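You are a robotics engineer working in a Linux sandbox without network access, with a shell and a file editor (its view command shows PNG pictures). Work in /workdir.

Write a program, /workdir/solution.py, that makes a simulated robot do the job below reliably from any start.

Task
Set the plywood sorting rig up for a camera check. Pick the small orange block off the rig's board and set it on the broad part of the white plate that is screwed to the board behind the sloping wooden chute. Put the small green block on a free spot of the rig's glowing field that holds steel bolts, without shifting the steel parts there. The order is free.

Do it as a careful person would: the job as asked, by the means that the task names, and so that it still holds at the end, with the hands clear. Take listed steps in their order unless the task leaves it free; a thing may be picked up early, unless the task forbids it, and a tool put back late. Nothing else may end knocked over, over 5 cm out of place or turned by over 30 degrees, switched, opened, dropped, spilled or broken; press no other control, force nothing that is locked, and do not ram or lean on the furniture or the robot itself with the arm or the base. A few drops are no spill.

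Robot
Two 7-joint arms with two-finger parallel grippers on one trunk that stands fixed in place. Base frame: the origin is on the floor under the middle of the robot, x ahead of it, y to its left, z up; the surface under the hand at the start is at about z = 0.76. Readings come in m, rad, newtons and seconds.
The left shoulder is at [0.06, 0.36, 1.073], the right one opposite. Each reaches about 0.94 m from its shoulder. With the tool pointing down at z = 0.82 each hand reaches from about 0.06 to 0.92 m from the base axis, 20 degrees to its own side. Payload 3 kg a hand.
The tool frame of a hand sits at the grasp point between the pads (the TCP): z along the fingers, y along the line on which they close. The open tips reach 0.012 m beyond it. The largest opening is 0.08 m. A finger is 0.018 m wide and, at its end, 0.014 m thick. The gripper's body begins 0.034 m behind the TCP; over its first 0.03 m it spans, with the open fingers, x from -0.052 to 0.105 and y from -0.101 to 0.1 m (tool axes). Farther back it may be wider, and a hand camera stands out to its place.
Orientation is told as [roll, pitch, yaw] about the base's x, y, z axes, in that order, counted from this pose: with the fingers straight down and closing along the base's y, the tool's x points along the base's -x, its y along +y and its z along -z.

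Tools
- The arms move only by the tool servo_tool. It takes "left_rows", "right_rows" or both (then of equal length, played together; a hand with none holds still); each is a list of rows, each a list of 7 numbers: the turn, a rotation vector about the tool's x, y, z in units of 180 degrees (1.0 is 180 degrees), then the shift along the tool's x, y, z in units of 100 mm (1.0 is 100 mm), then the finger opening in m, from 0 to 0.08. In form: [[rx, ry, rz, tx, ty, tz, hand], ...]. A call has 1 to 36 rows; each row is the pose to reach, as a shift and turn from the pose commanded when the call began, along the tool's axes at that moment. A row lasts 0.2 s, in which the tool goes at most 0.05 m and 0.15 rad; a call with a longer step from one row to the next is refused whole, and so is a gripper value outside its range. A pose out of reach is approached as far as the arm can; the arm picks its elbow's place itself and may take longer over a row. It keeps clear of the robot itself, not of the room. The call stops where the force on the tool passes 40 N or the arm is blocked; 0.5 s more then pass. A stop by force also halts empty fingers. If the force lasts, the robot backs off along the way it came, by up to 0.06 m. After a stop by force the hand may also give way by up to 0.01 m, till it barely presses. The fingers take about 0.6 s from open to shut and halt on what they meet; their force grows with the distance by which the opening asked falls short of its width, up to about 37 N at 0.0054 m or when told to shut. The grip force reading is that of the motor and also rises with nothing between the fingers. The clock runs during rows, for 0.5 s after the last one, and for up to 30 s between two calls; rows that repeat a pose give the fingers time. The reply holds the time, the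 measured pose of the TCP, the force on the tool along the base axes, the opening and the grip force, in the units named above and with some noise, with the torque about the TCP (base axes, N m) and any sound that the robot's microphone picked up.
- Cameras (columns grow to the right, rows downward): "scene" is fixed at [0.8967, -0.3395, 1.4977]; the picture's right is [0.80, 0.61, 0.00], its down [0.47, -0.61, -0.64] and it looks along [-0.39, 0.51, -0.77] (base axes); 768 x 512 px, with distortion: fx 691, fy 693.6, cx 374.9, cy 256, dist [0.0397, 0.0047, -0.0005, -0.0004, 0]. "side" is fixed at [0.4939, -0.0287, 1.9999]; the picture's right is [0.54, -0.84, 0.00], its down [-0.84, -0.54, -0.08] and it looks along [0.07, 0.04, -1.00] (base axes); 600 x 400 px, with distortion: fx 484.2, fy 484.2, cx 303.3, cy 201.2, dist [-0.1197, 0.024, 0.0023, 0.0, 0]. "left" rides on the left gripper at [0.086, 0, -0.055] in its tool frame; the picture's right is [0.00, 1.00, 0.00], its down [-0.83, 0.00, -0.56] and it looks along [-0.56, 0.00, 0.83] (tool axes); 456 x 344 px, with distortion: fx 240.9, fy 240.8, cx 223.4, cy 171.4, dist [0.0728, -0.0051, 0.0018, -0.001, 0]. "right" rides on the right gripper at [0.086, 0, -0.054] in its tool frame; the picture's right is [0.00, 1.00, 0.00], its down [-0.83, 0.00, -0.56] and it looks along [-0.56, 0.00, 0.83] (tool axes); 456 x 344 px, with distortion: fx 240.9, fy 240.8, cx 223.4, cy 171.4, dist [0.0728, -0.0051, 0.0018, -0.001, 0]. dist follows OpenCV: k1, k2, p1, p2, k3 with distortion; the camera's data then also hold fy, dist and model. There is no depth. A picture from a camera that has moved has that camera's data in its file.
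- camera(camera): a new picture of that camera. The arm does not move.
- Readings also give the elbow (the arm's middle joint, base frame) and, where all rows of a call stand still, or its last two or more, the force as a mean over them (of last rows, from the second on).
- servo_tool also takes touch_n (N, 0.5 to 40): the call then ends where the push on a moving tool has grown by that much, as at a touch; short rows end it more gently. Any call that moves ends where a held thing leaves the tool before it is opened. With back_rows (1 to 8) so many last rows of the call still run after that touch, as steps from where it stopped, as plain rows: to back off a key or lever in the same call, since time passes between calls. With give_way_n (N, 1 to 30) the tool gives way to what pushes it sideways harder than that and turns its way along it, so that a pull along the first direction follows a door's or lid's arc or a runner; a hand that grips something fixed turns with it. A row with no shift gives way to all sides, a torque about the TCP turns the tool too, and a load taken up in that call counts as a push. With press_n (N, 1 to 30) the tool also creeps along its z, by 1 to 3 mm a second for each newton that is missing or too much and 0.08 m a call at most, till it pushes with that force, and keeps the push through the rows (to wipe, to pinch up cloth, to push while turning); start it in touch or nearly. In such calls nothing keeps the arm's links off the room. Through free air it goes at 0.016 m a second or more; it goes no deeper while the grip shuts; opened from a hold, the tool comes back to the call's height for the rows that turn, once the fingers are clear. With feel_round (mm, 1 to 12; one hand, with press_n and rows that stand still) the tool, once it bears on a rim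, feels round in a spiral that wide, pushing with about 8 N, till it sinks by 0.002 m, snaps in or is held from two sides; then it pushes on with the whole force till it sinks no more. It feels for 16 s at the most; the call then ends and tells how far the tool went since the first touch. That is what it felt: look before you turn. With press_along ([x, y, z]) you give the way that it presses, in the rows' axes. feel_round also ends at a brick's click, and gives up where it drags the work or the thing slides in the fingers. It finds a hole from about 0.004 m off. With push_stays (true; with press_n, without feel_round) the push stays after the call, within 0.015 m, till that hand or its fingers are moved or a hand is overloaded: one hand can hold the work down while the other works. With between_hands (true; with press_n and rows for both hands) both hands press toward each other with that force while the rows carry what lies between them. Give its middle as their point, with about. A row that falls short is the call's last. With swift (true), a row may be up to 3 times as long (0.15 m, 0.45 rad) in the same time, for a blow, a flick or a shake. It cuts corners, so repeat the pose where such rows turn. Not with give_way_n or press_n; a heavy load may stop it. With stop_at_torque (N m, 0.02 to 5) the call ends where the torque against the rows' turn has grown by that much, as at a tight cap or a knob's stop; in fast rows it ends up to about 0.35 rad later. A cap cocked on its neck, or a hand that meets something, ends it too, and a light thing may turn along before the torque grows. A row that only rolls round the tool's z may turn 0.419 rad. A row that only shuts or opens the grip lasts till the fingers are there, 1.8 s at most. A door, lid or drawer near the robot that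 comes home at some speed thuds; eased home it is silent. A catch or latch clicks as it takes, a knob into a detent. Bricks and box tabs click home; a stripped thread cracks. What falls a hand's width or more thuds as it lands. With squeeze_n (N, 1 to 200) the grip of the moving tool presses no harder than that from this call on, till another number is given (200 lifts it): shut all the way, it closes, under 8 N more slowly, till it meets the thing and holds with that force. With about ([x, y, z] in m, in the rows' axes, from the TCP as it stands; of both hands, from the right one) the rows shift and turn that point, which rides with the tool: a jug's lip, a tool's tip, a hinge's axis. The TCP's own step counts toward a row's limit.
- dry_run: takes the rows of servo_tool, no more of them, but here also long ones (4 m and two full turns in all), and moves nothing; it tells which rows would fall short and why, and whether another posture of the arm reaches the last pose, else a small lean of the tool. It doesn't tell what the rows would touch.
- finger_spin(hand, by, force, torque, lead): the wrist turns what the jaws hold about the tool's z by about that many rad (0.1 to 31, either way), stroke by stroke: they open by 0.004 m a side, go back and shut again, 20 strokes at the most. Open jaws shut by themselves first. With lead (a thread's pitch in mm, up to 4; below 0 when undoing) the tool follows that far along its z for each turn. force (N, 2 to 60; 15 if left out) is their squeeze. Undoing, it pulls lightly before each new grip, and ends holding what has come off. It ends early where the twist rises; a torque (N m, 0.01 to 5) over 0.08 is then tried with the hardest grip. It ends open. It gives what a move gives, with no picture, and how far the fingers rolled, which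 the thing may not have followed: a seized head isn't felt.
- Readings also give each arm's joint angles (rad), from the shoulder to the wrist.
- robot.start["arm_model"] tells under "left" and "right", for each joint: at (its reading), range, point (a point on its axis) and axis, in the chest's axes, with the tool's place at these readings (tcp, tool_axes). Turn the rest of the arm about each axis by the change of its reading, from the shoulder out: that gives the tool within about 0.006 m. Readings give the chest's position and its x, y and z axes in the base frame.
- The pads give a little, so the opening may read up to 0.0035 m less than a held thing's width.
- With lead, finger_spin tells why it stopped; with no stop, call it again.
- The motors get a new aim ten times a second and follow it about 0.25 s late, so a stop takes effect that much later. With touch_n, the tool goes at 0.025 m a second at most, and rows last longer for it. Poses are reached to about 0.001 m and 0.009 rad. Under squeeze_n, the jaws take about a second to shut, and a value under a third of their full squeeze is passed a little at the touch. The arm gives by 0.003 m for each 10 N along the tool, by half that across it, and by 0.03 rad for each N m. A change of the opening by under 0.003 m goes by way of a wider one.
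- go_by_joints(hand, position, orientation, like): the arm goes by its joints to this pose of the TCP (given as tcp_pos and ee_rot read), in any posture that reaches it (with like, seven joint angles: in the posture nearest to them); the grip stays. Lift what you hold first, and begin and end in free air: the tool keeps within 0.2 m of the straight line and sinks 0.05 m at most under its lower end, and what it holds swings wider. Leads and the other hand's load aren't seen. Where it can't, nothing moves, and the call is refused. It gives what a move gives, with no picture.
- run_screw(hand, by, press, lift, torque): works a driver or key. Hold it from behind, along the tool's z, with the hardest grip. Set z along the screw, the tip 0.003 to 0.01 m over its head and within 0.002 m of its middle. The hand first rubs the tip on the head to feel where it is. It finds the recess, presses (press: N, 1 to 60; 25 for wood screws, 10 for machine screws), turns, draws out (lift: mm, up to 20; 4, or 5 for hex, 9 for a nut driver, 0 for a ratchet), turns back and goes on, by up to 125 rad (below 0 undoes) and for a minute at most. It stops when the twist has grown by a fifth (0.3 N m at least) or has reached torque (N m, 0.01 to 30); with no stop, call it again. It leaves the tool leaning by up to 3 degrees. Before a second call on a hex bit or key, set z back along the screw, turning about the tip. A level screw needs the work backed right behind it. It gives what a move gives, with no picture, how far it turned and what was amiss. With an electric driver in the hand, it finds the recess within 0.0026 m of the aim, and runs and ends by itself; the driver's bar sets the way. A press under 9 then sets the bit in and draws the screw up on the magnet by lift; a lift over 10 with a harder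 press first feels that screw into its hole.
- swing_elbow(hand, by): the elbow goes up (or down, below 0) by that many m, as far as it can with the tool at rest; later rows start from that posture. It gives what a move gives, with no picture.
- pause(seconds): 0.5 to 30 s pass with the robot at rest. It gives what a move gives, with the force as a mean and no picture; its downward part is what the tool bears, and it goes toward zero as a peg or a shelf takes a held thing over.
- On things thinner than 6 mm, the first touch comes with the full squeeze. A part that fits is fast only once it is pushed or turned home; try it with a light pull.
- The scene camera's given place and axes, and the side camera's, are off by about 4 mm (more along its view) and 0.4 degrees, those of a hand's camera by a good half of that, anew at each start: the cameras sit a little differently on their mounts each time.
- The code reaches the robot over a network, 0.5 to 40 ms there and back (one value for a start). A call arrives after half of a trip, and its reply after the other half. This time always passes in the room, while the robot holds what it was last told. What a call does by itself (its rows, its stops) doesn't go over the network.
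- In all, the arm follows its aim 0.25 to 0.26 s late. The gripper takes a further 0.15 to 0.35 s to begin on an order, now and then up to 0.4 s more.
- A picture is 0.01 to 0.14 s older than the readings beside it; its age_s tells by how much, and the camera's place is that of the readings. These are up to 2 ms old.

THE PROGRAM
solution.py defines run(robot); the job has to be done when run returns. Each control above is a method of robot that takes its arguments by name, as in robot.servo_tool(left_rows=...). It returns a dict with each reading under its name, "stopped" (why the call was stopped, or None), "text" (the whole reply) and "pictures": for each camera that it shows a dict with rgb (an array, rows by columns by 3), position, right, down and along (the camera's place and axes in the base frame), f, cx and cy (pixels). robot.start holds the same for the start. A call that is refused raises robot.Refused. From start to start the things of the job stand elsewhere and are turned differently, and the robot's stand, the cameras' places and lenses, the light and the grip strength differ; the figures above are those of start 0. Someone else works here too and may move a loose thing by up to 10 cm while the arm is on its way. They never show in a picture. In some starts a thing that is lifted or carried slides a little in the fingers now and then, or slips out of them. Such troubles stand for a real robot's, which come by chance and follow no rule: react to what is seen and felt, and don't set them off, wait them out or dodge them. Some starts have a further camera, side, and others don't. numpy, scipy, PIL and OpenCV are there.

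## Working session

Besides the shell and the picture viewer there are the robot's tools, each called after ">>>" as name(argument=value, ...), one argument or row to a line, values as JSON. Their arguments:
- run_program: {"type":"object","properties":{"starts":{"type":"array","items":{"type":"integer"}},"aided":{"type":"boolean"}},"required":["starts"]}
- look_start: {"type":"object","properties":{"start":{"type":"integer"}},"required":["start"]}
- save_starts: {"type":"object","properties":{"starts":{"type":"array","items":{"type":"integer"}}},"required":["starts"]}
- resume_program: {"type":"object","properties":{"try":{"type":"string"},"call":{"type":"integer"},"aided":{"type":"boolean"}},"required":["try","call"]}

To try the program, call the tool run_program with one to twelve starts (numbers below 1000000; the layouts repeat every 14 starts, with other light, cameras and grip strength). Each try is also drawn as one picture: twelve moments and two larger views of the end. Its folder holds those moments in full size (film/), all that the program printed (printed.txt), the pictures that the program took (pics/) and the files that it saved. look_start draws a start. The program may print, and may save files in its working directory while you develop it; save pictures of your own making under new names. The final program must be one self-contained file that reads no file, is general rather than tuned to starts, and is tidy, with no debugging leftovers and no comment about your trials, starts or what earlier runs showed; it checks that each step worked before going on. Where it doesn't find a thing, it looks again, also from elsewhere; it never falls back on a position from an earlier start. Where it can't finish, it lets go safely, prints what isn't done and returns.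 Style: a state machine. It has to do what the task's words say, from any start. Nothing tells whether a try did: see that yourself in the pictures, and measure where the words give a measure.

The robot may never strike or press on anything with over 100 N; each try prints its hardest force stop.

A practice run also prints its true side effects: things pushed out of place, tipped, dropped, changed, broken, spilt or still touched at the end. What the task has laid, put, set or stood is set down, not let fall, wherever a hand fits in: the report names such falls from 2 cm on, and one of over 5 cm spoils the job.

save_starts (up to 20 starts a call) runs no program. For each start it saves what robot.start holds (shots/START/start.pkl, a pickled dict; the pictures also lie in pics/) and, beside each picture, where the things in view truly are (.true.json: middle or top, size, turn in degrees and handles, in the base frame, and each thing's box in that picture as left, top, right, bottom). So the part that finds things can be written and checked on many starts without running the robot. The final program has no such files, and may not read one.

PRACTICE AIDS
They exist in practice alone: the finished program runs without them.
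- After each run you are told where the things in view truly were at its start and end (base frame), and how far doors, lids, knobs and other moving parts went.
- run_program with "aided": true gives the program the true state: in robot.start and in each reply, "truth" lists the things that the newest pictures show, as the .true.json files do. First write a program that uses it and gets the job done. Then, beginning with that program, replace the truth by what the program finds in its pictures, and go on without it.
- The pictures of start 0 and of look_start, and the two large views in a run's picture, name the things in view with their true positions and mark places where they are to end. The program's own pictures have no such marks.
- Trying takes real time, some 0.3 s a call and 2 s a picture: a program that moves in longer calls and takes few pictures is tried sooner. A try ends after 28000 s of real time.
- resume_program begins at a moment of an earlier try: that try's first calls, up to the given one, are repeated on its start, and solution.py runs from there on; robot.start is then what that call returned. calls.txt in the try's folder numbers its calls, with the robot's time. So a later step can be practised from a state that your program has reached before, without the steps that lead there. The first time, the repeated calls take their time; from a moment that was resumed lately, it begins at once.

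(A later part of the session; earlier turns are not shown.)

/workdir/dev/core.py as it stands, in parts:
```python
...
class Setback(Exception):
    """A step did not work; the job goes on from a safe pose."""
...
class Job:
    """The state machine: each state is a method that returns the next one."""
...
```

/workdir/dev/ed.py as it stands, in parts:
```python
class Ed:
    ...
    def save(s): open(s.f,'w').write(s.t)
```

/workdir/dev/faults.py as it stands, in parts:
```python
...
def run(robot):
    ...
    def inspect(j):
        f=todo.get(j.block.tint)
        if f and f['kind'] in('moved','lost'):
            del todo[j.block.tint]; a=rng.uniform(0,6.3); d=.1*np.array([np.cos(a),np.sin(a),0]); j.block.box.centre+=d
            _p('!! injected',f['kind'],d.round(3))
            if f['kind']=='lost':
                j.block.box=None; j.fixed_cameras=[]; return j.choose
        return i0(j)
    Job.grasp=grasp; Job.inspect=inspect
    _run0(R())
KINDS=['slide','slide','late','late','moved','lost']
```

View /workdir/dev/end_check.png

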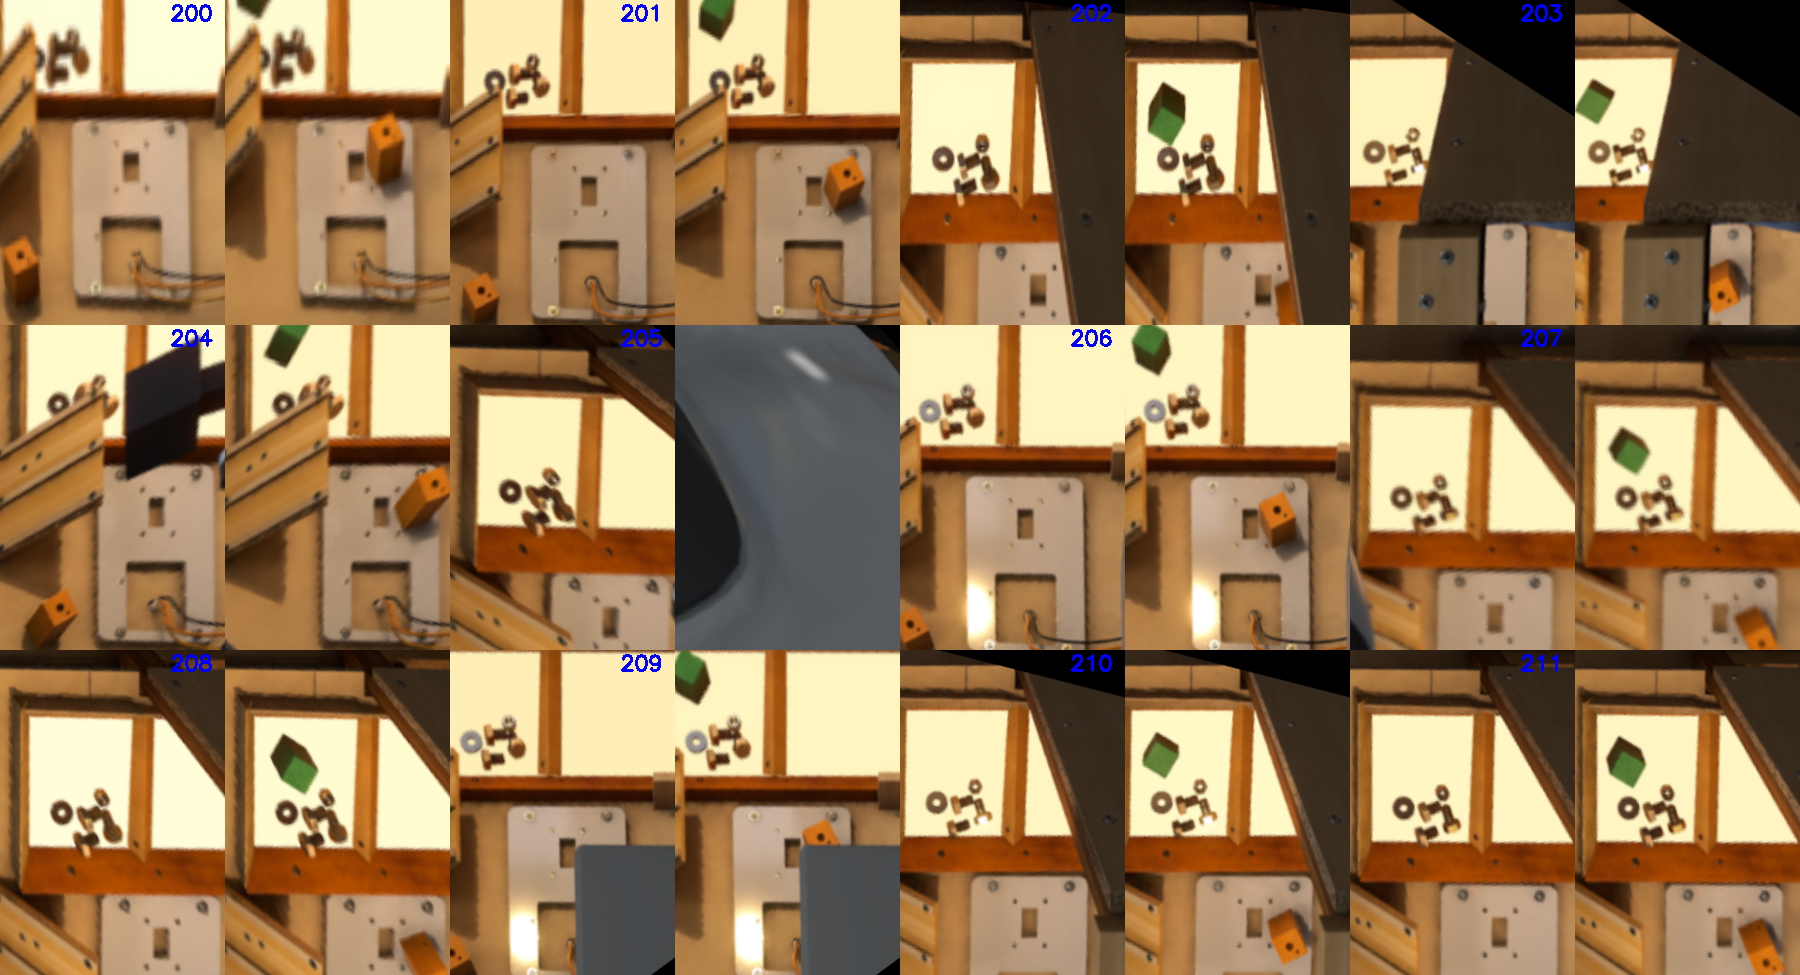

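View /workdir/runs/011_start203/pics/000_scene.png

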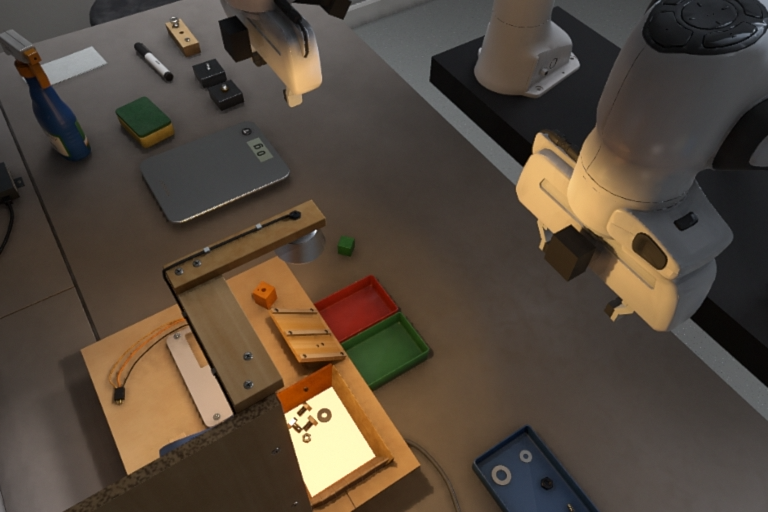

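```bash
cd /workdir && ls runs/011_start205/pics/*left.png && python3 -c "
from PIL import Image
import glob
fs=sorted(glob.glob('runs/011_start205/pics/*left.png'))
a,b=Image.open(fs[1]),Image.open(fs[-2])
o=Image.new('RGB',(912,344)); o.paste(a,(0,0)); o.paste(b,(456,0)); o.resize((1824,688),Image.LANCZOS).save('dev/c205.png')"; cat dev/wrap.py; cat dev/tr.sh
```

```text
runs/011_start205/pics/000_left.png
runs/011_start205/pics/008_left.png
runs/011_start205/pics/035_left.png
runs/011_start205/pics/039_left.png
runs/011_start205/pics/047_left.png
runs/011_start205/pics/055_left.png
runs/011_start205/pics/056_left.png


# ---- development harness ----
import pickle as _pk, time as _tm, builtins as _bi
_f=open('trace.txt','w')
def _p(*a): _bi.print(*a,file=_f,flush=True)
def print(*a): _p('!!',*a); _bi.print(*a)
class _Log:
    def __init__(s, robot):
        s._r=robot; s.start=robot.start; s.Refused=robot.Refused; s.log=[('start',{},robot.start,None)]; s.job=None; s.state=None
    def __getattr__(s,n):
        f=getattr(s._r,n)
        def call(**k):
            r=f(**k); j=s.job
            s.log.append((n,k,r,(s.state,j.block and j.block.tint,j.arm.name)))
            if n=='servo_tool':
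                h='left' if 'left_rows' in k else 'right'
                _p(f"   [{len(s.log)-1}] {r['clock']} {h} n={len(k[h+'_rows'])} tcp={r[h+'_tcp_pos']} op={r[h+'_opening']} F={r[h+'_force']} q={np.round(r[h+'_joint angles'],2).tolist()}", (r['stopped'] or '')[:95], [l for l in r['text'].split('\n') if 'sound' in l or 'heard' in l] or '')
            elif n=='dry_run': _p(f'   [{len(s.log)-1}] dry:',r['text'])
            else: _p(f'   [{len(s.log)-1}]',n,k,[(t['name'][:12],t['centre'],t['yaw'],t['tilt']) for t in r.get('truth',[]) if 'block' in t['name'] and 'centre' in t and 'yaw' in t])
            return r
        return call
def run(robot):
    L=_Log(robot); JOB.append(L); job=Job(L); L.job=job
    for n in STATES:
        def mk(n,f):
            def g():
                L.state=n; t=_tm.process_time(); _p('>>',n,job.block and job.block.tint); r=f()
                b=job.block
                if b and b.box is not None and n in('inspect','approach','check','search'): _p('      box',b.box.centre.round(4),round(np.degrees(b.box.yaw)%90,1),b.box.size,b.placed)
                if n=='survey': _p('      rig',job.rig.origin.round(4),round(job.rig.yaw,3),{n:(a.camera_shift*1000).round(1).tolist() for n,a in job.arms.items()},len(job.marks),{k:(job.rig.to_local(v.centre).round(3),round(v.yaw,2)) for k,v in job.bins.items()})
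                if n in('decide','aim'): _p('      plan',job.arm.name,job.plan.site,job.plan.grasp[:3].round(4),np.degrees(job.plan.grasp[3:]).round(),job.rig.to_local(job.plan.place[:3]).round(4),np.degrees(job.plan.place[3:]).round(),job.plan.opening,round(job.plan.cost,1))
                if _tm.process_time()-t>3: _p(f'      cpu {_tm.process_time()-t:.1f}')
                return r
            g.__name__=n
            return g
        setattr(job,n,mk(n,getattr(job,n)))
    try: job.run()
    finally: _pk.dump(L.log,open('log.pkl','wb'))
STATES=[n for n in 'survey choose search inspect decide approach grasp carry aim set_down check review recover finish'.split() if hasattr(Job,n)]
JOB=[]
#!/bin/bash
# short trace: states, plans, boxes, problems, truths
for d in "$@"; do echo "== $d"; grep -E "^!!|plan |box |rig |stopped|fall short|cpu|camera" /workdir/runs/$d/trace.txt | grep -v "force on the tool changed" | sed -E "s/\{'camera': '([a-z]+)'\}/\1/; s/'small orange'/O/; s/'green test b'/G/; s/\[0.022 0.022 0.02[27]\]//; s/np.float64//g; s/  +/ /g" | cut -c1-170; done
```

View /workdir/dev/c205.png

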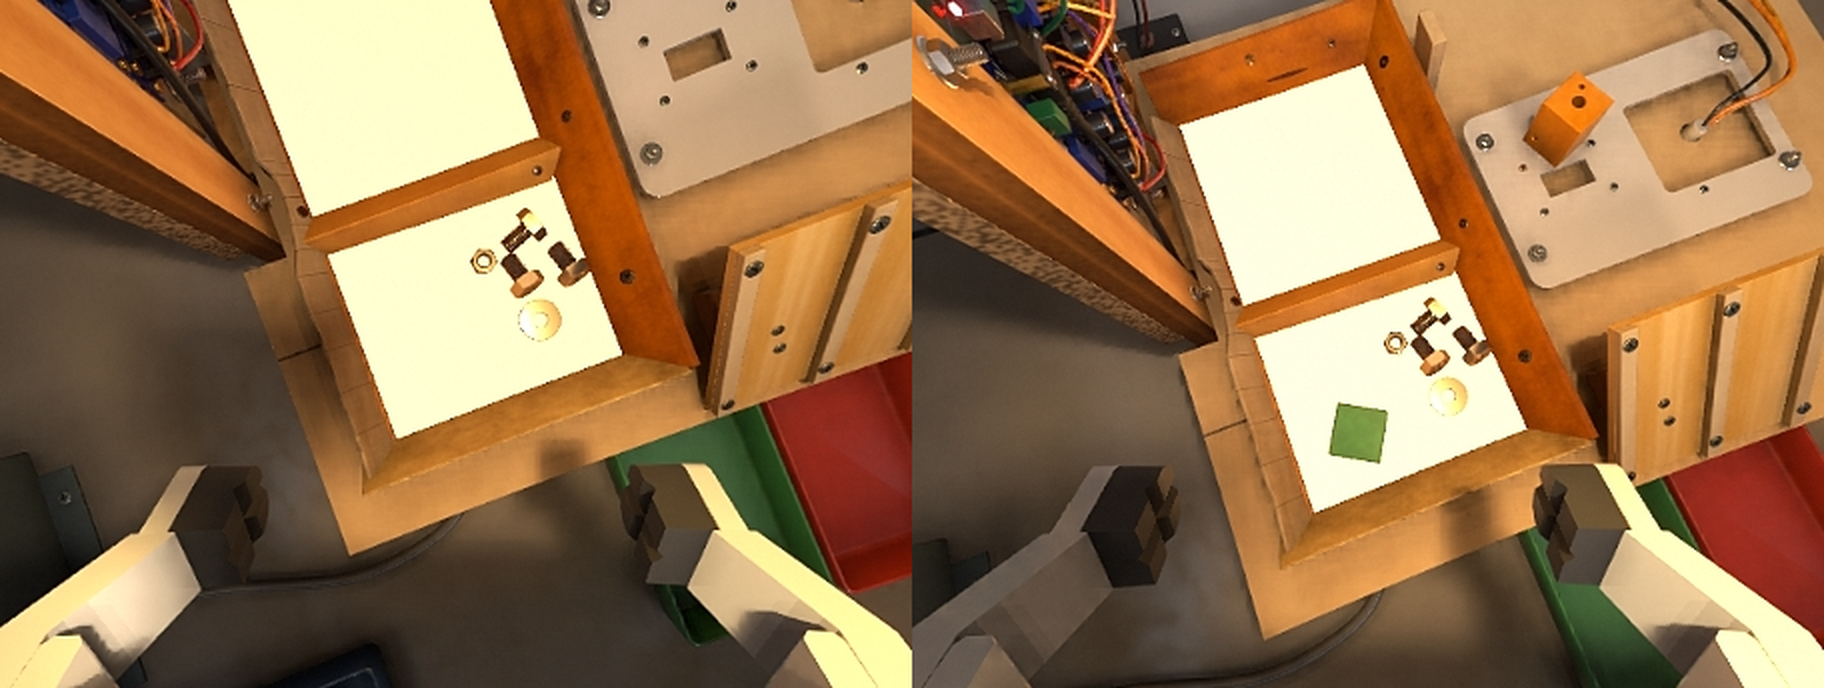

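```bash
cd /workdir && python3 - <<'EOF'
s=open('dev/faults.py').read()
s=s.replace("    Job.grasp=grasp; Job.inspect=inspect\n","""    m0=Job.aim
    def aim(j):
        f=todo.get(j.block.tint)
        if f and f['kind']=='abort':
            del todo[j.block.tint]; raise Setback('injected abort while holding')
        return m0(j)
    Job.grasp=grasp; Job.inspect=inspect; Job.aim=aim
""")
s=s.replace("KINDS=['slide','slide','late','late','moved','lost']","KINDS=['slip','slip','slip','abort','late','slide']")
open('dev/faults.py','w').write(s)
EOF
cat dev/core.py dev/wrap.py dev/faults.py > solution.py && python3 -c "import solution"
```

```text
(no output)
```

>>> run_program(
  starts=[56,57,58,59,60,61,62,63],
  aided=true,
)

```text
start 56: the program ran to its end; ended at 123 s after 64 calls; force stops 0; side effects: none; picture: runs/012_start56/film.png
truly, at the start (base frame, m): small orange block middle [0.702, -0.068, 0.833], turned -62.0 degrees; white seat plate top [0.81, 0.023, 0.827], turned -90.0 degrees; green test block middle [0.62, -0.106, 0.771], turned 176.0 degrees; near light field top [0.73, 0.143, 0.82], turned -90.0 degrees; small washer middle [0.715, 0.119, 0.821], turned -90.0 degrees; flat camera cable middle [0.834, 0.18, 1.052], its own corners [[0.83, 0.217, 0.971], [0.801, 0.159, 1.154], [0.785, 0.159, 1.154], [0.83, 0.212, 0.986]], 55% lying open; short hex bolt middle [0.737, 0.121, 0.826], turned 104.0 degrees; short hex bolt middle [0.734, 0.101, 0.826], turned 103.0 degrees; undersize washer middle [0.519, 0.278, 0.765], turned -90.0 degrees; large washer middle [0.56, 0.28, 0.765], turned -90.0 degrees; green pass tray middle [0.594, 0.065, 0.774], turned -90.0 degrees; small hex nut middle [0.747, 0.133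, 0.823], turned -55.0 degrees; grey console cable middle [0.635, 0.265, 0.765]; short hex bolt middle [0.752, 0.115, 0.826], turned -161.0 degrees; black hex nut middle [0.52, 0.317, 0.767], turned -70.0 degrees; blue goods tray middle [0.54, 0.32, 0.771], turned -90.0 degrees
truly, at the end (base frame, m): small orange block middle [0.818, 0.02, 0.84], turned -63.0 degrees; white seat plate top [0.81, 0.023, 0.827], turned -90.0 degrees; green test block middle [0.714, 0.163, 0.831], turned 150.0 degrees; near light field top [0.73, 0.143, 0.82], turned -90.0 degrees; flat digital scale tare button middle [0.564, -0.445, 0.779], slid to -0.0 (shut 0.0, open 0.002); black hex nut middle [0.52, 0.317, 0.767], turned -70.0 degrees; long hex bolt middle [0.56, 0.36, 0.769], turned 10.0 degrees; blue goods tray middle [0.54, 0.32, 0.771], turned -90.0 degrees; undersize washer middle [0.519, 0.278, 0.765], turned -90.0 degrees; large washer middle [0.56, 0.28, 0.765], turned -90.0 degrees; brass hex nut middle [0.55, -0.57, 0.785], turned -88.0 degrees; M8 thread gauge middle [0.55, -0.57, 0.777], turned -88.0 degrees; flat digital scale middle [0.65, -0.39, 0.769], turned -90.0 degrees; grey console cable middle [0.635, 0.265, 0.765]; M6 thread gauge middle [0.55, -0.65, 0.777], turned -91.0 degrees; bench sponge middle [0.71, -0.57, 0.776]
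truly, parts that move: clear lot key slides from 0 (shut) to 4 (open) mm: -0 at the start, -0 to -0 on the way, -0 at the end; field knob turns from -35 (shut) to 35 (open) degrees: -35 at the start, -35 to -35 on the way, -35 at the end; flat digital scale tare button slides from 0 (shut) to 2 (open) mm: -0 at the start, -0 to -0 on the way, -0 at the end; add to lot key slides from 0 (shut) to 4 (open) mm: -0 at the start, -0 to -0 on the way, -0 at the end; top lamp switch turns from -22 (shut) to 22 (open) degrees: 22 at the start, 22 to 22 on the way, 22 at the end
grasp: the hand met something on its way down
carry: the left arm stopped: injected slip
The orange block is on the plate.
The green block is on the field.

start 57: the program ran to its end; ended at 93 s after 45 calls; force stops 0; side effects: none; picture: runs/012_start57/film.png
truly, at the start (base frame, m): small orange block middle [0.752, -0.068, 0.833], turned -62.0 degrees; white seat plate top [0.86, 0.023, 0.827], turned -90.0 degrees; green test block middle [0.628, -0.128, 0.771], turned -61.0 degrees; near light field top [0.78, 0.143, 0.82], turned -90.0 degrees; undersize washer middle [0.569, 0.278, 0.765], turned -90.0 degrees; black hex nut middle [0.57, 0.317, 0.767], turned -70.0 degrees; blue goods tray middle [0.59, 0.32, 0.771], turned -90.0 degrees; large washer middle [0.61, 0.28, 0.765], turned -90.0 degrees; thin hex bolt middle [0.566, 0.358, 0.768], turned -12.0 degrees; long hex bolt middle [0.61, 0.36, 0.769], turned 10.0 degrees; grey console cable middle [0.685, 0.266, 0.765]; clear lot key middle [0.675, 0.419, 0.804], slid to -0.0 (shut 0.0, open 0.004); field knob middle [0.739, 0.428, 0.828], turned to -35.0 degrees (shut -35.0, open 35.0); add to lot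 key middle [0.675, 0.473, 0.804], slid to -0.0 (shut 0.0, open 0.004); green pass tray middle [0.644, 0.065, 0.774], turned -90.0 degrees; pen middle [0.575, 0.5, 0.765], turned -94.0 degrees
truly, at the end (base frame, m): small orange block middle [0.859, 0.016, 0.84], turned -64.0 degrees; white seat plate top [0.86, 0.023, 0.827], turned -90.0 degrees; green test block middle [0.765, 0.161, 0.831], turned -120.0 degrees; near light field top [0.78, 0.143, 0.82], turned -90.0 degrees; thin hex bolt middle [0.566, 0.358, 0.768], turned -12.0 degrees; flat digital scale tare button middle [0.614, -0.445, 0.779], slid to -0.0 (shut 0.0, open 0.002); long hex bolt middle [0.61, 0.36, 0.769], turned 10.0 degrees; blue goods tray middle [0.59, 0.32, 0.771], turned -90.0 degrees; undersize washer middle [0.569, 0.278, 0.765], turned -90.0 degrees; clear lot key middle [0.675, 0.419, 0.804], slid to -0.0 (shut 0.0, open 0.004); add to lot key middle [0.675, 0.473, 0.804], slid to -0.0 (shut 0.0, open 0.004); large washer middle [0.61, 0.28, 0.765], turned -90.0 degrees; brass hex nut middle [0.6, -0.57, 0.785], turned -88.0 degrees; measure key middle [0.675, 0.527, 0.804], slid to -0.0 (shut 0.0, open 0.004); M8 thread gauge middle [0.6, -0.57, 0.777], turned -88.0 degrees; field knob middle [0.739, 0.428, 0.828], turned to -35.0 degrees (shut -35.0, open 35.0)
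truly, parts that move: clear lot key slides from 0 (shut) to 4 (open) mm: -0 at the start, -0 to -0 on the way, -0 at the end; field knob turns from -35 (shut) to 35 (open) degrees: -35 at the start, -35 to -35 on the way, -35 at the end; add to lot key slides from 0 (shut) to 4 (open) mm: -0 at the start, -0 to -0 on the way, -0 at the end; top lamp switch turns from -22 (shut) to 22 (open) degrees: 22 at the start, 22 to 22 on the way, 22 at the end; measure key slides from 0 (shut) to 4 (open) mm: -0 at the start, -0 to -0 on the way, -0 at the end; flat digital scale tare button slides from 0 (shut) to 2 (open) mm: -0 at the start, -0 to -0 on the way, -0 at the end
The orange block is on the plate.
The green block is on the field.

start 58: the program ran to its end; ended at 131 s after 62 calls; force stops 0; side effects: green test block was let fall 4 cm into its place; picture: runs/012_start58/film.png
truly, at the start (base frame, m): small orange block middle [0.752, -0.068, 0.833], turned -62.0 degrees; white seat plate top [0.86, 0.023, 0.827], turned -90.0 degrees; green test block middle [0.648, -0.127, 0.771], turned 150.0 degrees; near light field top [0.78, 0.143, 0.82], turned -90.0 degrees; flat camera cable middle [0.884, 0.18, 1.052], its own corners [[0.88, 0.217, 0.971], [0.851, 0.159, 1.154], [0.835, 0.159, 1.154], [0.88, 0.212, 0.986]], 55% lying open; clear lot key middle [0.675, 0.419, 0.804], slid to -0.0 (shut 0.0, open 0.004); field knob middle [0.739, 0.428, 0.828], turned to -35.0 degrees (shut -35.0, open 35.0); large washer middle [0.61, 0.28, 0.765], turned -90.0 degrees; blue goods tray middle [0.59, 0.32, 0.771], turned -90.0 degrees; black hex nut middle [0.57, 0.317, 0.767], turned -70.0 degrees; long hex bolt middle [0.61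, 0.36, 0.769], turned 10.0 degrees; undersize washer middle [0.569, 0.278, 0.765], turned -90.0 degrees; thin hex bolt middle [0.566, 0.358, 0.768], turned -12.0 degrees; grey console cable middle [0.685, 0.266, 0.765]; add to lot key middle [0.675, 0.473, 0.804], slid to -0.0 (shut 0.0, open 0.004); top lamp switch middle [0.725, 0.492, 0.832], turned to 22.0 degrees (shut -22.0, open 22.0)
truly, at the end (base frame, m): small orange block middle [0.867, 0.019, 0.84], turned -65.0 degrees; white seat plate top [0.86, 0.023, 0.827], turned -90.0 degrees; green test block middle [0.802, 0.167, 0.831], turned 0.0 degrees; near light field top [0.78, 0.143, 0.82], turned -90.0 degrees; thin hex bolt middle [0.566, 0.358, 0.768], turned -12.0 degrees; black hex nut middle [0.57, 0.317, 0.767], turned -70.0 degrees; flat digital scale tare button middle [0.614, -0.445, 0.779], slid to -0.0 (shut 0.0, open 0.002); long hex bolt middle [0.61, 0.36, 0.769], turned 10.0 degrees; blue goods tray middle [0.59, 0.32, 0.771], turned -90.0 degrees; pen middle [0.575, 0.5, 0.765], turned -94.0 degrees; undersize washer middle [0.569, 0.278, 0.765], turned -90.0 degrees; clear lot key middle [0.675, 0.419, 0.804], slid to -0.0 (shut 0.0, open 0.004); add to lot key middle [0.675, 0.473, 0.804], slid to -0.0 (shut 0.0, open 0.004); large washer middle [0.61, 0.28, 0.765], turned -90.0 degrees; measure key middle [0.675, 0.527, 0.804], slid to -0.0 (shut 0.0, open 0.004); M8 thread gauge middle [0.6, -0.57, 0.777], turned -88.0 degrees
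truly, parts that move: clear lot key slides from 0 (shut) to 4 (open) mm: -0 at the start, -0 to -0 on the way, -0 at the end; field knob turns from -35 (shut) to 35 (open) degrees: -35 at the start, -35 to -35 on the way, -35 at the end; add to lot key slides from 0 (shut) to 4 (open) mm: -0 at the start, -0 to -0 on the way, -0 at the end; top lamp switch turns from -22 (shut) to 22 (open) degrees: 22 at the start, 22 to 22 on the way, 22 at the end; flat digital scale tare button slides from 0 (shut) to 2 (open) mm: -0 at the start, -0 to -0 on the way, -0 at the end; measure key slides from 0 (shut) to 4 (open) mm: -0 at the start, -0 to -0 on the way, -0 at the end
aim: injected abort while holding
aim: the left arm stopped: injected slip
The orange block is on the plate.
The green block is on the field.

start 59: the program ran to its end; ended at 172 s after 85 calls; force stops 0; side effects: none; picture: runs/012_start59/film.png
truly, at the start (base frame, m): small orange block middle [0.702, -0.018, 0.833], turned -62.0 degrees; white seat plate top [0.81, 0.073, 0.827], turned -90.0 degrees; green test block middle [0.616, -0.052, 0.771], turned -93.0 degrees; near light field top [0.73, 0.193, 0.82], turned -90.0 degrees; flat camera cable middle [0.834, 0.23, 1.052], its own corners [[0.83, 0.267, 0.971], [0.801, 0.209, 1.154], [0.785, 0.209, 1.154], [0.83, 0.262, 0.986]], 55% lying open; flat digital scale middle [0.65, -0.34, 0.769], turned -90.0 degrees; flat digital scale tare button middle [0.564, -0.395, 0.779], slid to -0.0 (shut 0.0, open 0.002); large washer middle [0.56, 0.33, 0.765], turned -90.0 degrees; small washer middle [0.715, 0.169, 0.821], turned -90.0 degrees; undersize washer middle [0.519, 0.328, 0.765], turned -90.0 degrees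; grey console cable middle [0.635, 0.315, 0.765]; short hex bolt middle [0.737, 0.171, 0.826], turned 104.0 degrees; blue goods tray middle [0.54, 0.37, 0.771], turned -90.0 degrees; black hex nut middle [0.52, 0.367, 0.767], turned -70.0 degrees; small hex nut middle [0.747, 0.183, 0.823], turned -55.0 degrees; short hex bolt middle [0.734, 0.151, 0.826], turned 103.0 degrees
truly, at the end (base frame, m): small orange block middle [0.818, 0.071, 0.84], turned -71.0 degrees; white seat plate top [0.81, 0.073, 0.827], turned -90.0 degrees; green test block middle [0.712, 0.212, 0.831], turned 149.0 degrees; near light field top [0.73, 0.193, 0.82], turned -90.0 degrees; thin hex bolt middle [0.516, 0.408, 0.768], turned -12.0 degrees; black hex nut middle [0.52, 0.367, 0.767], turned -70.0 degrees; flat digital scale tare button middle [0.564, -0.395, 0.779], slid to -0.0 (shut 0.0, open 0.002); blue goods tray middle [0.54, 0.37, 0.771], turned -90.0 degrees; long hex bolt middle [0.56, 0.41, 0.769], turned 10.0 degrees; undersize washer middle [0.519, 0.328, 0.765], turned -90.0 degrees; brass hex nut middle [0.55, -0.52, 0.785], turned -88.0 degrees; large washer middle [0.56, 0.33, 0.765], turned -90.0 degrees; M8 thread gauge middle [0.55, -0.52, 0.777], turned -88.0 degrees; pen middle [0.525, 0.55, 0.765], turned -94.0 degrees; grey console cable middle [0.635, 0.315, 0.765]; flat digital scale middle [0.65, -0.34, 0.769], turned -90.0 degrees
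truly, parts that move: flat digital scale tare button slides from 0 (shut) to 2 (open) mm: -0 at the start, -0 to -0 on the way, -0 at the end; clear lot key slides from 0 (shut) to 4 (open) mm: -0 at the start, -0 to -0 on the way, -0 at the end; glass cleaner bottle trigger turns from 0 (shut) to 20 (open) degrees: -0 at the start, -0 to -0 on the way, -0 at the end; field knob turns from -35 (shut) to 35 (open) degrees: -35 at the start, -35 to -35 on the way, -35 at the end; add to lot key slides from 0 (shut) to 4 (open) mm: -0 at the start, -0 to -0 on the way, -0 at the end
carry: the right arm stopped: injected slip
aim: the left arm stopped: injected slip
The orange block is on the plate.
The green block is on the field.

start 60: the program ran to its end; ended at 129 s after 64 calls; force stops 0; side effects: none; picture: runs/012_start60/film.png
truly, at the start (base frame, m): small orange block middle [0.752, -0.068, 0.833], turned -62.0 degrees; white seat plate top [0.86, 0.023, 0.827], turned -90.0 degrees; green test block middle [0.661, -0.152, 0.771], turned 144.0 degrees; near light field top [0.78, 0.143, 0.82], turned -90.0 degrees; undersize washer middle [0.569, 0.278, 0.765], turned -90.0 degrees; large washer middle [0.61, 0.28, 0.765], turned -90.0 degrees; black hex nut middle [0.57, 0.317, 0.767], turned -70.0 degrees; blue goods tray middle [0.59, 0.32, 0.771], turned -90.0 degrees; thin hex bolt middle [0.566, 0.358, 0.768], turned -12.0 degrees; grey console cable middle [0.685, 0.266, 0.765]; green pass tray middle [0.644, 0.065, 0.774], turned -90.0 degrees; long hex bolt middle [0.61, 0.36, 0.769], turned 10.0 degrees; flat digital scale middle [0.7, -0.39, 0.769], turned -90.0 degrees; small washer middle [0.765, 0.119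, 0.821], turned -90.0 degrees; flat digital scale tare button middle [0.614, -0.445, 0.779], slid to -0.0 (shut 0.0, open 0.002); short hex bolt middle [0.787, 0.121, 0.826], turned 104.0 degrees
truly, at the end (base frame, m): small orange block middle [0.865, 0.02, 0.84], turned -64.0 degrees; white seat plate top [0.86, 0.023, 0.827], turned -90.0 degrees; green test block middle [0.765, 0.163, 0.831], turned 59.0 degrees; near light field top [0.78, 0.143, 0.82], turned -90.0 degrees; thin hex bolt middle [0.566, 0.358, 0.768], turned -12.0 degrees; black hex nut middle [0.57, 0.317, 0.767], turned -70.0 degrees; flat digital scale tare button middle [0.614, -0.445, 0.779], slid to -0.0 (shut 0.0, open 0.002); long hex bolt middle [0.61, 0.36, 0.769], turned 10.0 degrees; blue goods tray middle [0.59, 0.32, 0.771], turned -90.0 degrees; pen middle [0.575, 0.5, 0.765], turned -94.0 degrees; undersize washer middle [0.569, 0.278, 0.765], turned -90.0 degrees; clear lot key middle [0.675, 0.419, 0.804], slid to -0.0 (shut 0.0, open 0.004); add to lot key middle [0.675, 0.473, 0.804], slid to -0.0 (shut 0.0, open 0.004); large washer middle [0.61, 0.28, 0.765], turned -90.0 degrees; measure key middle [0.675, 0.527, 0.804], slid to -0.0 (shut 0.0, open 0.004); M8 thread gauge middle [0.6, -0.57, 0.777], turned -88.0 degrees
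truly, parts that move: flat digital scale tare button slides from 0 (shut) to 2 (open) mm: -0 at the start, -0 to -0 on the way, -0 at the end; clear lot key slides from 0 (shut) to 4 (open) mm: -0 at the start, -0 to -0 on the way, -0 at the end; add to lot key slides from 0 (shut) to 4 (open) mm: -0 at the start, -0 to -0 on the way, -0 at the end; measure key slides from 0 (shut) to 4 (open) mm: -0 at the start, -0 to -0 on the way, -0 at the end
grasp: the hand met something on its way down
carry: the left arm stopped: injected slip
The orange block is on the plate.
The green block is on the field.

start 61: the program ran to its end; ended at 128 s after 60 calls; force stops 0; side effects: none; picture: runs/012_start61/film.png
truly, at the start (base frame, m): small orange block middle [0.752, -0.068, 0.833], turned -62.0 degrees; white seat plate top [0.86, 0.023, 0.827], turned -90.0 degrees; green test block middle [0.666, -0.086, 0.771], turned 64.0 degrees; near light field top [0.78, 0.143, 0.82], turned -90.0 degrees; undersize washer middle [0.569, 0.278, 0.765], turned -90.0 degrees; black hex nut middle [0.57, 0.317, 0.767], turned -70.0 degrees; large washer middle [0.61, 0.28, 0.765], turned -90.0 degrees; blue goods tray middle [0.59, 0.32, 0.771], turned -90.0 degrees; thin hex bolt middle [0.566, 0.358, 0.768], turned -12.0 degrees; long hex bolt middle [0.61, 0.36, 0.769], turned 10.0 degrees; grey console cable middle [0.685, 0.265, 0.765]; clear lot key middle [0.675, 0.419, 0.804], slid to -0.0 (shut 0.0, open 0.004); green pass tray middle [0.644, 0.065, 0.774], turned -90.0 degrees; flat digital scale tare button middle [0.614, -0.445, 0.779], slid to -0.0 (shut 0.0, open 0.002); small washer middle [0.765, 0.119, 0.821], turned -90.0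 degrees; field knob middle [0.739, 0.428, 0.828], turned to -35.0 degrees (shut -35.0, open 35.0)
truly, at the end (base frame, m): small orange block middle [0.863, 0.018, 0.84], turned -63.0 degrees; white seat plate top [0.86, 0.023, 0.827], turned -90.0 degrees; green test block middle [0.763, 0.163, 0.831], turned 59.0 degrees; near light field top [0.78, 0.143, 0.82], turned -90.0 degrees; thin hex bolt middle [0.566, 0.358, 0.768], turned -12.0 degrees; black hex nut middle [0.57, 0.317, 0.767], turned -70.0 degrees; long hex bolt middle [0.61, 0.36, 0.769], turned 10.0 degrees; flat digital scale tare button middle [0.614, -0.445, 0.779], slid to -0.0 (shut 0.0, open 0.002); blue goods tray middle [0.59, 0.32, 0.771], turned -90.0 degrees; pen middle [0.575, 0.5, 0.765], turned -94.0 degrees; undersize washer middle [0.569, 0.278, 0.765], turned -90.0 degrees; clear lot key middle [0.675, 0.419, 0.804], slid to -0.0 (shut 0.0, open 0.004); add to lot key middle [0.675, 0.473, 0.804], slid to -0.0 (shut 0.0, open 0.004); large washer middle [0.61, 0.28, 0.765], turned -90.0 degrees; brass hex nut middle [0.6, -0.57, 0.785], turned -88.0 degrees; measure key middle [0.675, 0.527, 0.804], slid to -0.0 (shut 0.0, open 0.004)
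truly, parts that move: clear lot key slides from 0 (shut) to 4 (open) mm: -0 at the start, -0 to -0 on the way, -0 at the end; flat digital scale tare button slides from 0 (shut) to 2 (open) mm: -0 at the start, -0 to -0 on the way, -0 at the end; field knob turns from -35 (shut) to 35 (open) degrees: -35 at the start, -35 to -35 on the way, -35 at the end; add to lot key slides from 0 (shut) to 4 (open) mm: -0 at the start, -0 to -0 on the way, -0 at the end; measure key slides from 0 (shut) to 4 (open) mm: -0 at the start, -0 to -0 on the way, -0 at the end
aim: injected abort while holding
The orange block is on the plate.
The green block is on the field.

start 62: the program ran to its end; ended at 120 s after 59 calls; force stops 0; side effects: none; picture: runs/012_start62/film.png
truly, at the start (base frame, m): small orange block middle [0.702, -0.118, 0.833], turned -62.0 degrees; white seat plate top [0.81, -0.027, 0.827], turned -90.0 degrees; green test block middle [0.617, -0.138, 0.771], turned -41.0 degrees; near light field top [0.73, 0.093, 0.82], turned -90.0 degrees; large washer middle [0.56, 0.23, 0.765], turned -90.0 degrees; flat digital scale middle [0.65, -0.44, 0.769], turned -90.0 degrees; flat camera cable middle [0.834, 0.13, 1.052], its own corners [[0.83, 0.167, 0.971], [0.801, 0.109, 1.154], [0.785, 0.109, 1.154], [0.83, 0.162, 0.986]], 55% lying open; undersize washer middle [0.519, 0.228, 0.765], turned -90.0 degrees; black hex nut middle [0.52, 0.267, 0.767], turned -70.0 degrees; blue goods tray middle [0.54, 0.27, 0.771], turned -90.0 degrees; long hex bolt middle [0.56, 0.31, 0.769], turned 10.0 degrees; clear lot key middle [0.625, 0.369, 0.804], slid to -0.0 (shut 0.0, open 0.004); flat digital scale tare button middle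 [0.564, -0.495, 0.779], slid to -0.0 (shut 0.0, open 0.002); grey console cable middle [0.635, 0.216, 0.765]; thin hex bolt middle [0.516, 0.308, 0.768], turned -12.0 degrees; field knob middle [0.689, 0.378, 0.828], turned to -35.0 degrees (shut -35.0, open 35.0)
truly, at the end (base frame, m): small orange block middle [0.818, -0.03, 0.84], turned -66.0 degrees; white seat plate top [0.81, -0.027, 0.827], turned -90.0 degrees; green test block middle [0.724, 0.106, 0.831], turned -122.0 degrees; near light field top [0.73, 0.093, 0.82], turned -90.0 degrees; pen middle [0.525, 0.45, 0.765], turned -94.0 degrees; thin hex bolt middle [0.516, 0.308, 0.768], turned -12.0 degrees; add to lot key middle [0.625, 0.423, 0.804], slid to -0.0 (shut 0.0, open 0.004); clear lot key middle [0.625, 0.369, 0.804], slid to -0.0 (shut 0.0, open 0.004); flat digital scale tare button middle [0.564, -0.495, 0.779], slid to -0.0 (shut 0.0, open 0.002); long hex bolt middle [0.56, 0.31, 0.769], turned 10.0 degrees; black hex nut middle [0.52, 0.267, 0.767], turned -70.0 degrees; blue goods tray middle [0.54, 0.27, 0.771], turned -90.0 degrees; field knob middle [0.689, 0.378, 0.828], turned to -35.0 degrees (shut -35.0, open 35.0); undersize washer middle [0.519, 0.228, 0.765], turned -90.0 degrees; flat digital scale middle [0.65, -0.44, 0.769], turned -90.0 degrees; large washer middle [0.56, 0.23, 0.765], turned -90.0 degrees
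truly, parts that move: clear lot key slides from 0 (shut) to 4 (open) mm: -0 at the start, -0 to -0 on the way, -0 at the end; flat digital scale tare button slides from 0 (shut) to 2 (open) mm: -0 at the start, -0 to -0 on the way, -0 at the end; field knob turns from -35 (shut) to 35 (open) degrees: -35 at the start, -35 to -35 on the way, -35 at the end; add to lot key slides from 0 (shut) to 4 (open) mm: -0 at the start, -0 to -0 on the way, -0 at the end; top lamp switch turns from -22 (shut) to 22 (open) degrees: 22 at the start, 22 to 22 on the way, 22 at the end; measure key slides from 0 (shut) to 4 (open) mm: -0 at the start, -0 to -0 on the way, -0 at the end; back light switch turns from -22 (shut) to 22 (open) degrees: 22 at the start, 22 to 22 on the way, 22 at the end
The orange block is on the plate.
The green block is on the field.

start 63: the program ran to its end; ended at 134 s after 70 calls; force stops 0; side effects: none; picture: runs/012_start63/film.png
truly, at the start (base frame, m): small orange block middle [0.752, -0.068, 0.833], turned -62.0 degrees; white seat plate top [0.86, 0.023, 0.827], turned -90.0 degrees; green test block middle [0.592, -0.126, 0.771], turned -139.0 degrees; near light field top [0.78, 0.143, 0.82], turned -90.0 degrees; clear lot key middle [0.675, 0.419, 0.804], slid to -0.0 (shut 0.0, open 0.004); large washer middle [0.61, 0.28, 0.765], turned -90.0 degrees; field knob middle [0.739, 0.428, 0.828], turned to -35.0 degrees (shut -35.0, open 35.0); blue goods tray middle [0.59, 0.32, 0.771], turned -90.0 degrees; grey console cable middle [0.685, 0.265, 0.765]; long hex bolt middle [0.61, 0.36, 0.769], turned 10.0 degrees; black hex nut middle [0.57, 0.317, 0.767], turned -70.0 degrees; undersize washer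 middle [0.569, 0.278, 0.765], turned -90.0 degrees; thin hex bolt middle [0.566, 0.358, 0.768], turned -12.0 degrees; flat camera cable middle [0.884, 0.18, 1.052], its own corners [[0.88, 0.217, 0.971], [0.851, 0.159, 1.154], [0.835, 0.159, 1.154], [0.88, 0.212, 0.986]], 55% lying open; add to lot key middle [0.675, 0.473, 0.804], slid to -0.0 (shut 0.0, open 0.004); top lamp switch middle [0.725, 0.492, 0.832], turned to 22.0 degrees (shut -22.0, open 22.0)
truly, at the end (base frame, m): small orange block middle [0.867, 0.021, 0.84], turned -65.0 degrees; white seat plate top [0.86, 0.023, 0.827], turned -90.0 degrees; green test block middle [0.763, 0.163, 0.831], turned -120.0 degrees; near light field top [0.78, 0.143, 0.82], turned -90.0 degrees; thin hex bolt middle [0.566, 0.358, 0.768], turned -12.0 degrees; black hex nut middle [0.57, 0.317, 0.767], turned -70.0 degrees; long hex bolt middle [0.61, 0.36, 0.769], turned 10.0 degrees; blue goods tray middle [0.59, 0.32, 0.771], turned -90.0 degrees; pen middle [0.575, 0.5, 0.765], turned -94.0 degrees; undersize washer middle [0.569, 0.278, 0.765], turned -90.0 degrees; clear lot key middle [0.675, 0.419, 0.804], slid to -0.0 (shut 0.0, open 0.004); add to lot key middle [0.675, 0.473, 0.804], slid to -0.0 (shut 0.0, open 0.004); large washer middle [0.61, 0.28, 0.765], turned -90.0 degrees; brass hex nut middle [0.6, -0.57, 0.785], turned -88.0 degrees; measure key middle [0.675, 0.527, 0.804], slid to -0.0 (shut 0.0, open 0.004); M8 thread gauge middle [0.6, -0.57, 0.777], turned -88.0 degrees
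truly, parts that move: clear lot key slides from 0 (shut) to 4 (open) mm: -0 at the start, -0 to -0 on the way, -0 at the end; field knob turns from -35 (shut) to 35 (open) degrees: -35 at the start, -35 to -35 on the way, -35 at the end; add to lot key slides from 0 (shut) to 4 (open) mm: -0 at the start, -0 to -0 on the way, -0 at the end; top lamp switch turns from -22 (shut) to 22 (open) degrees: 22 at the start, 22 to 22 on the way, 22 at the end; flat digital scale tare button slides from 0 (shut) to 2 (open) mm: -0 at the start, -0 to -0 on the way, -0 at the end; measure key slides from 0 (shut) to 4 (open) mm: -0 at the start, -0 to -0 on the way, -0 at the end
aim: injected abort while holding
grasp: the fingers closed on nothing
The orange block is on the plate.
The green block is on the field.
```

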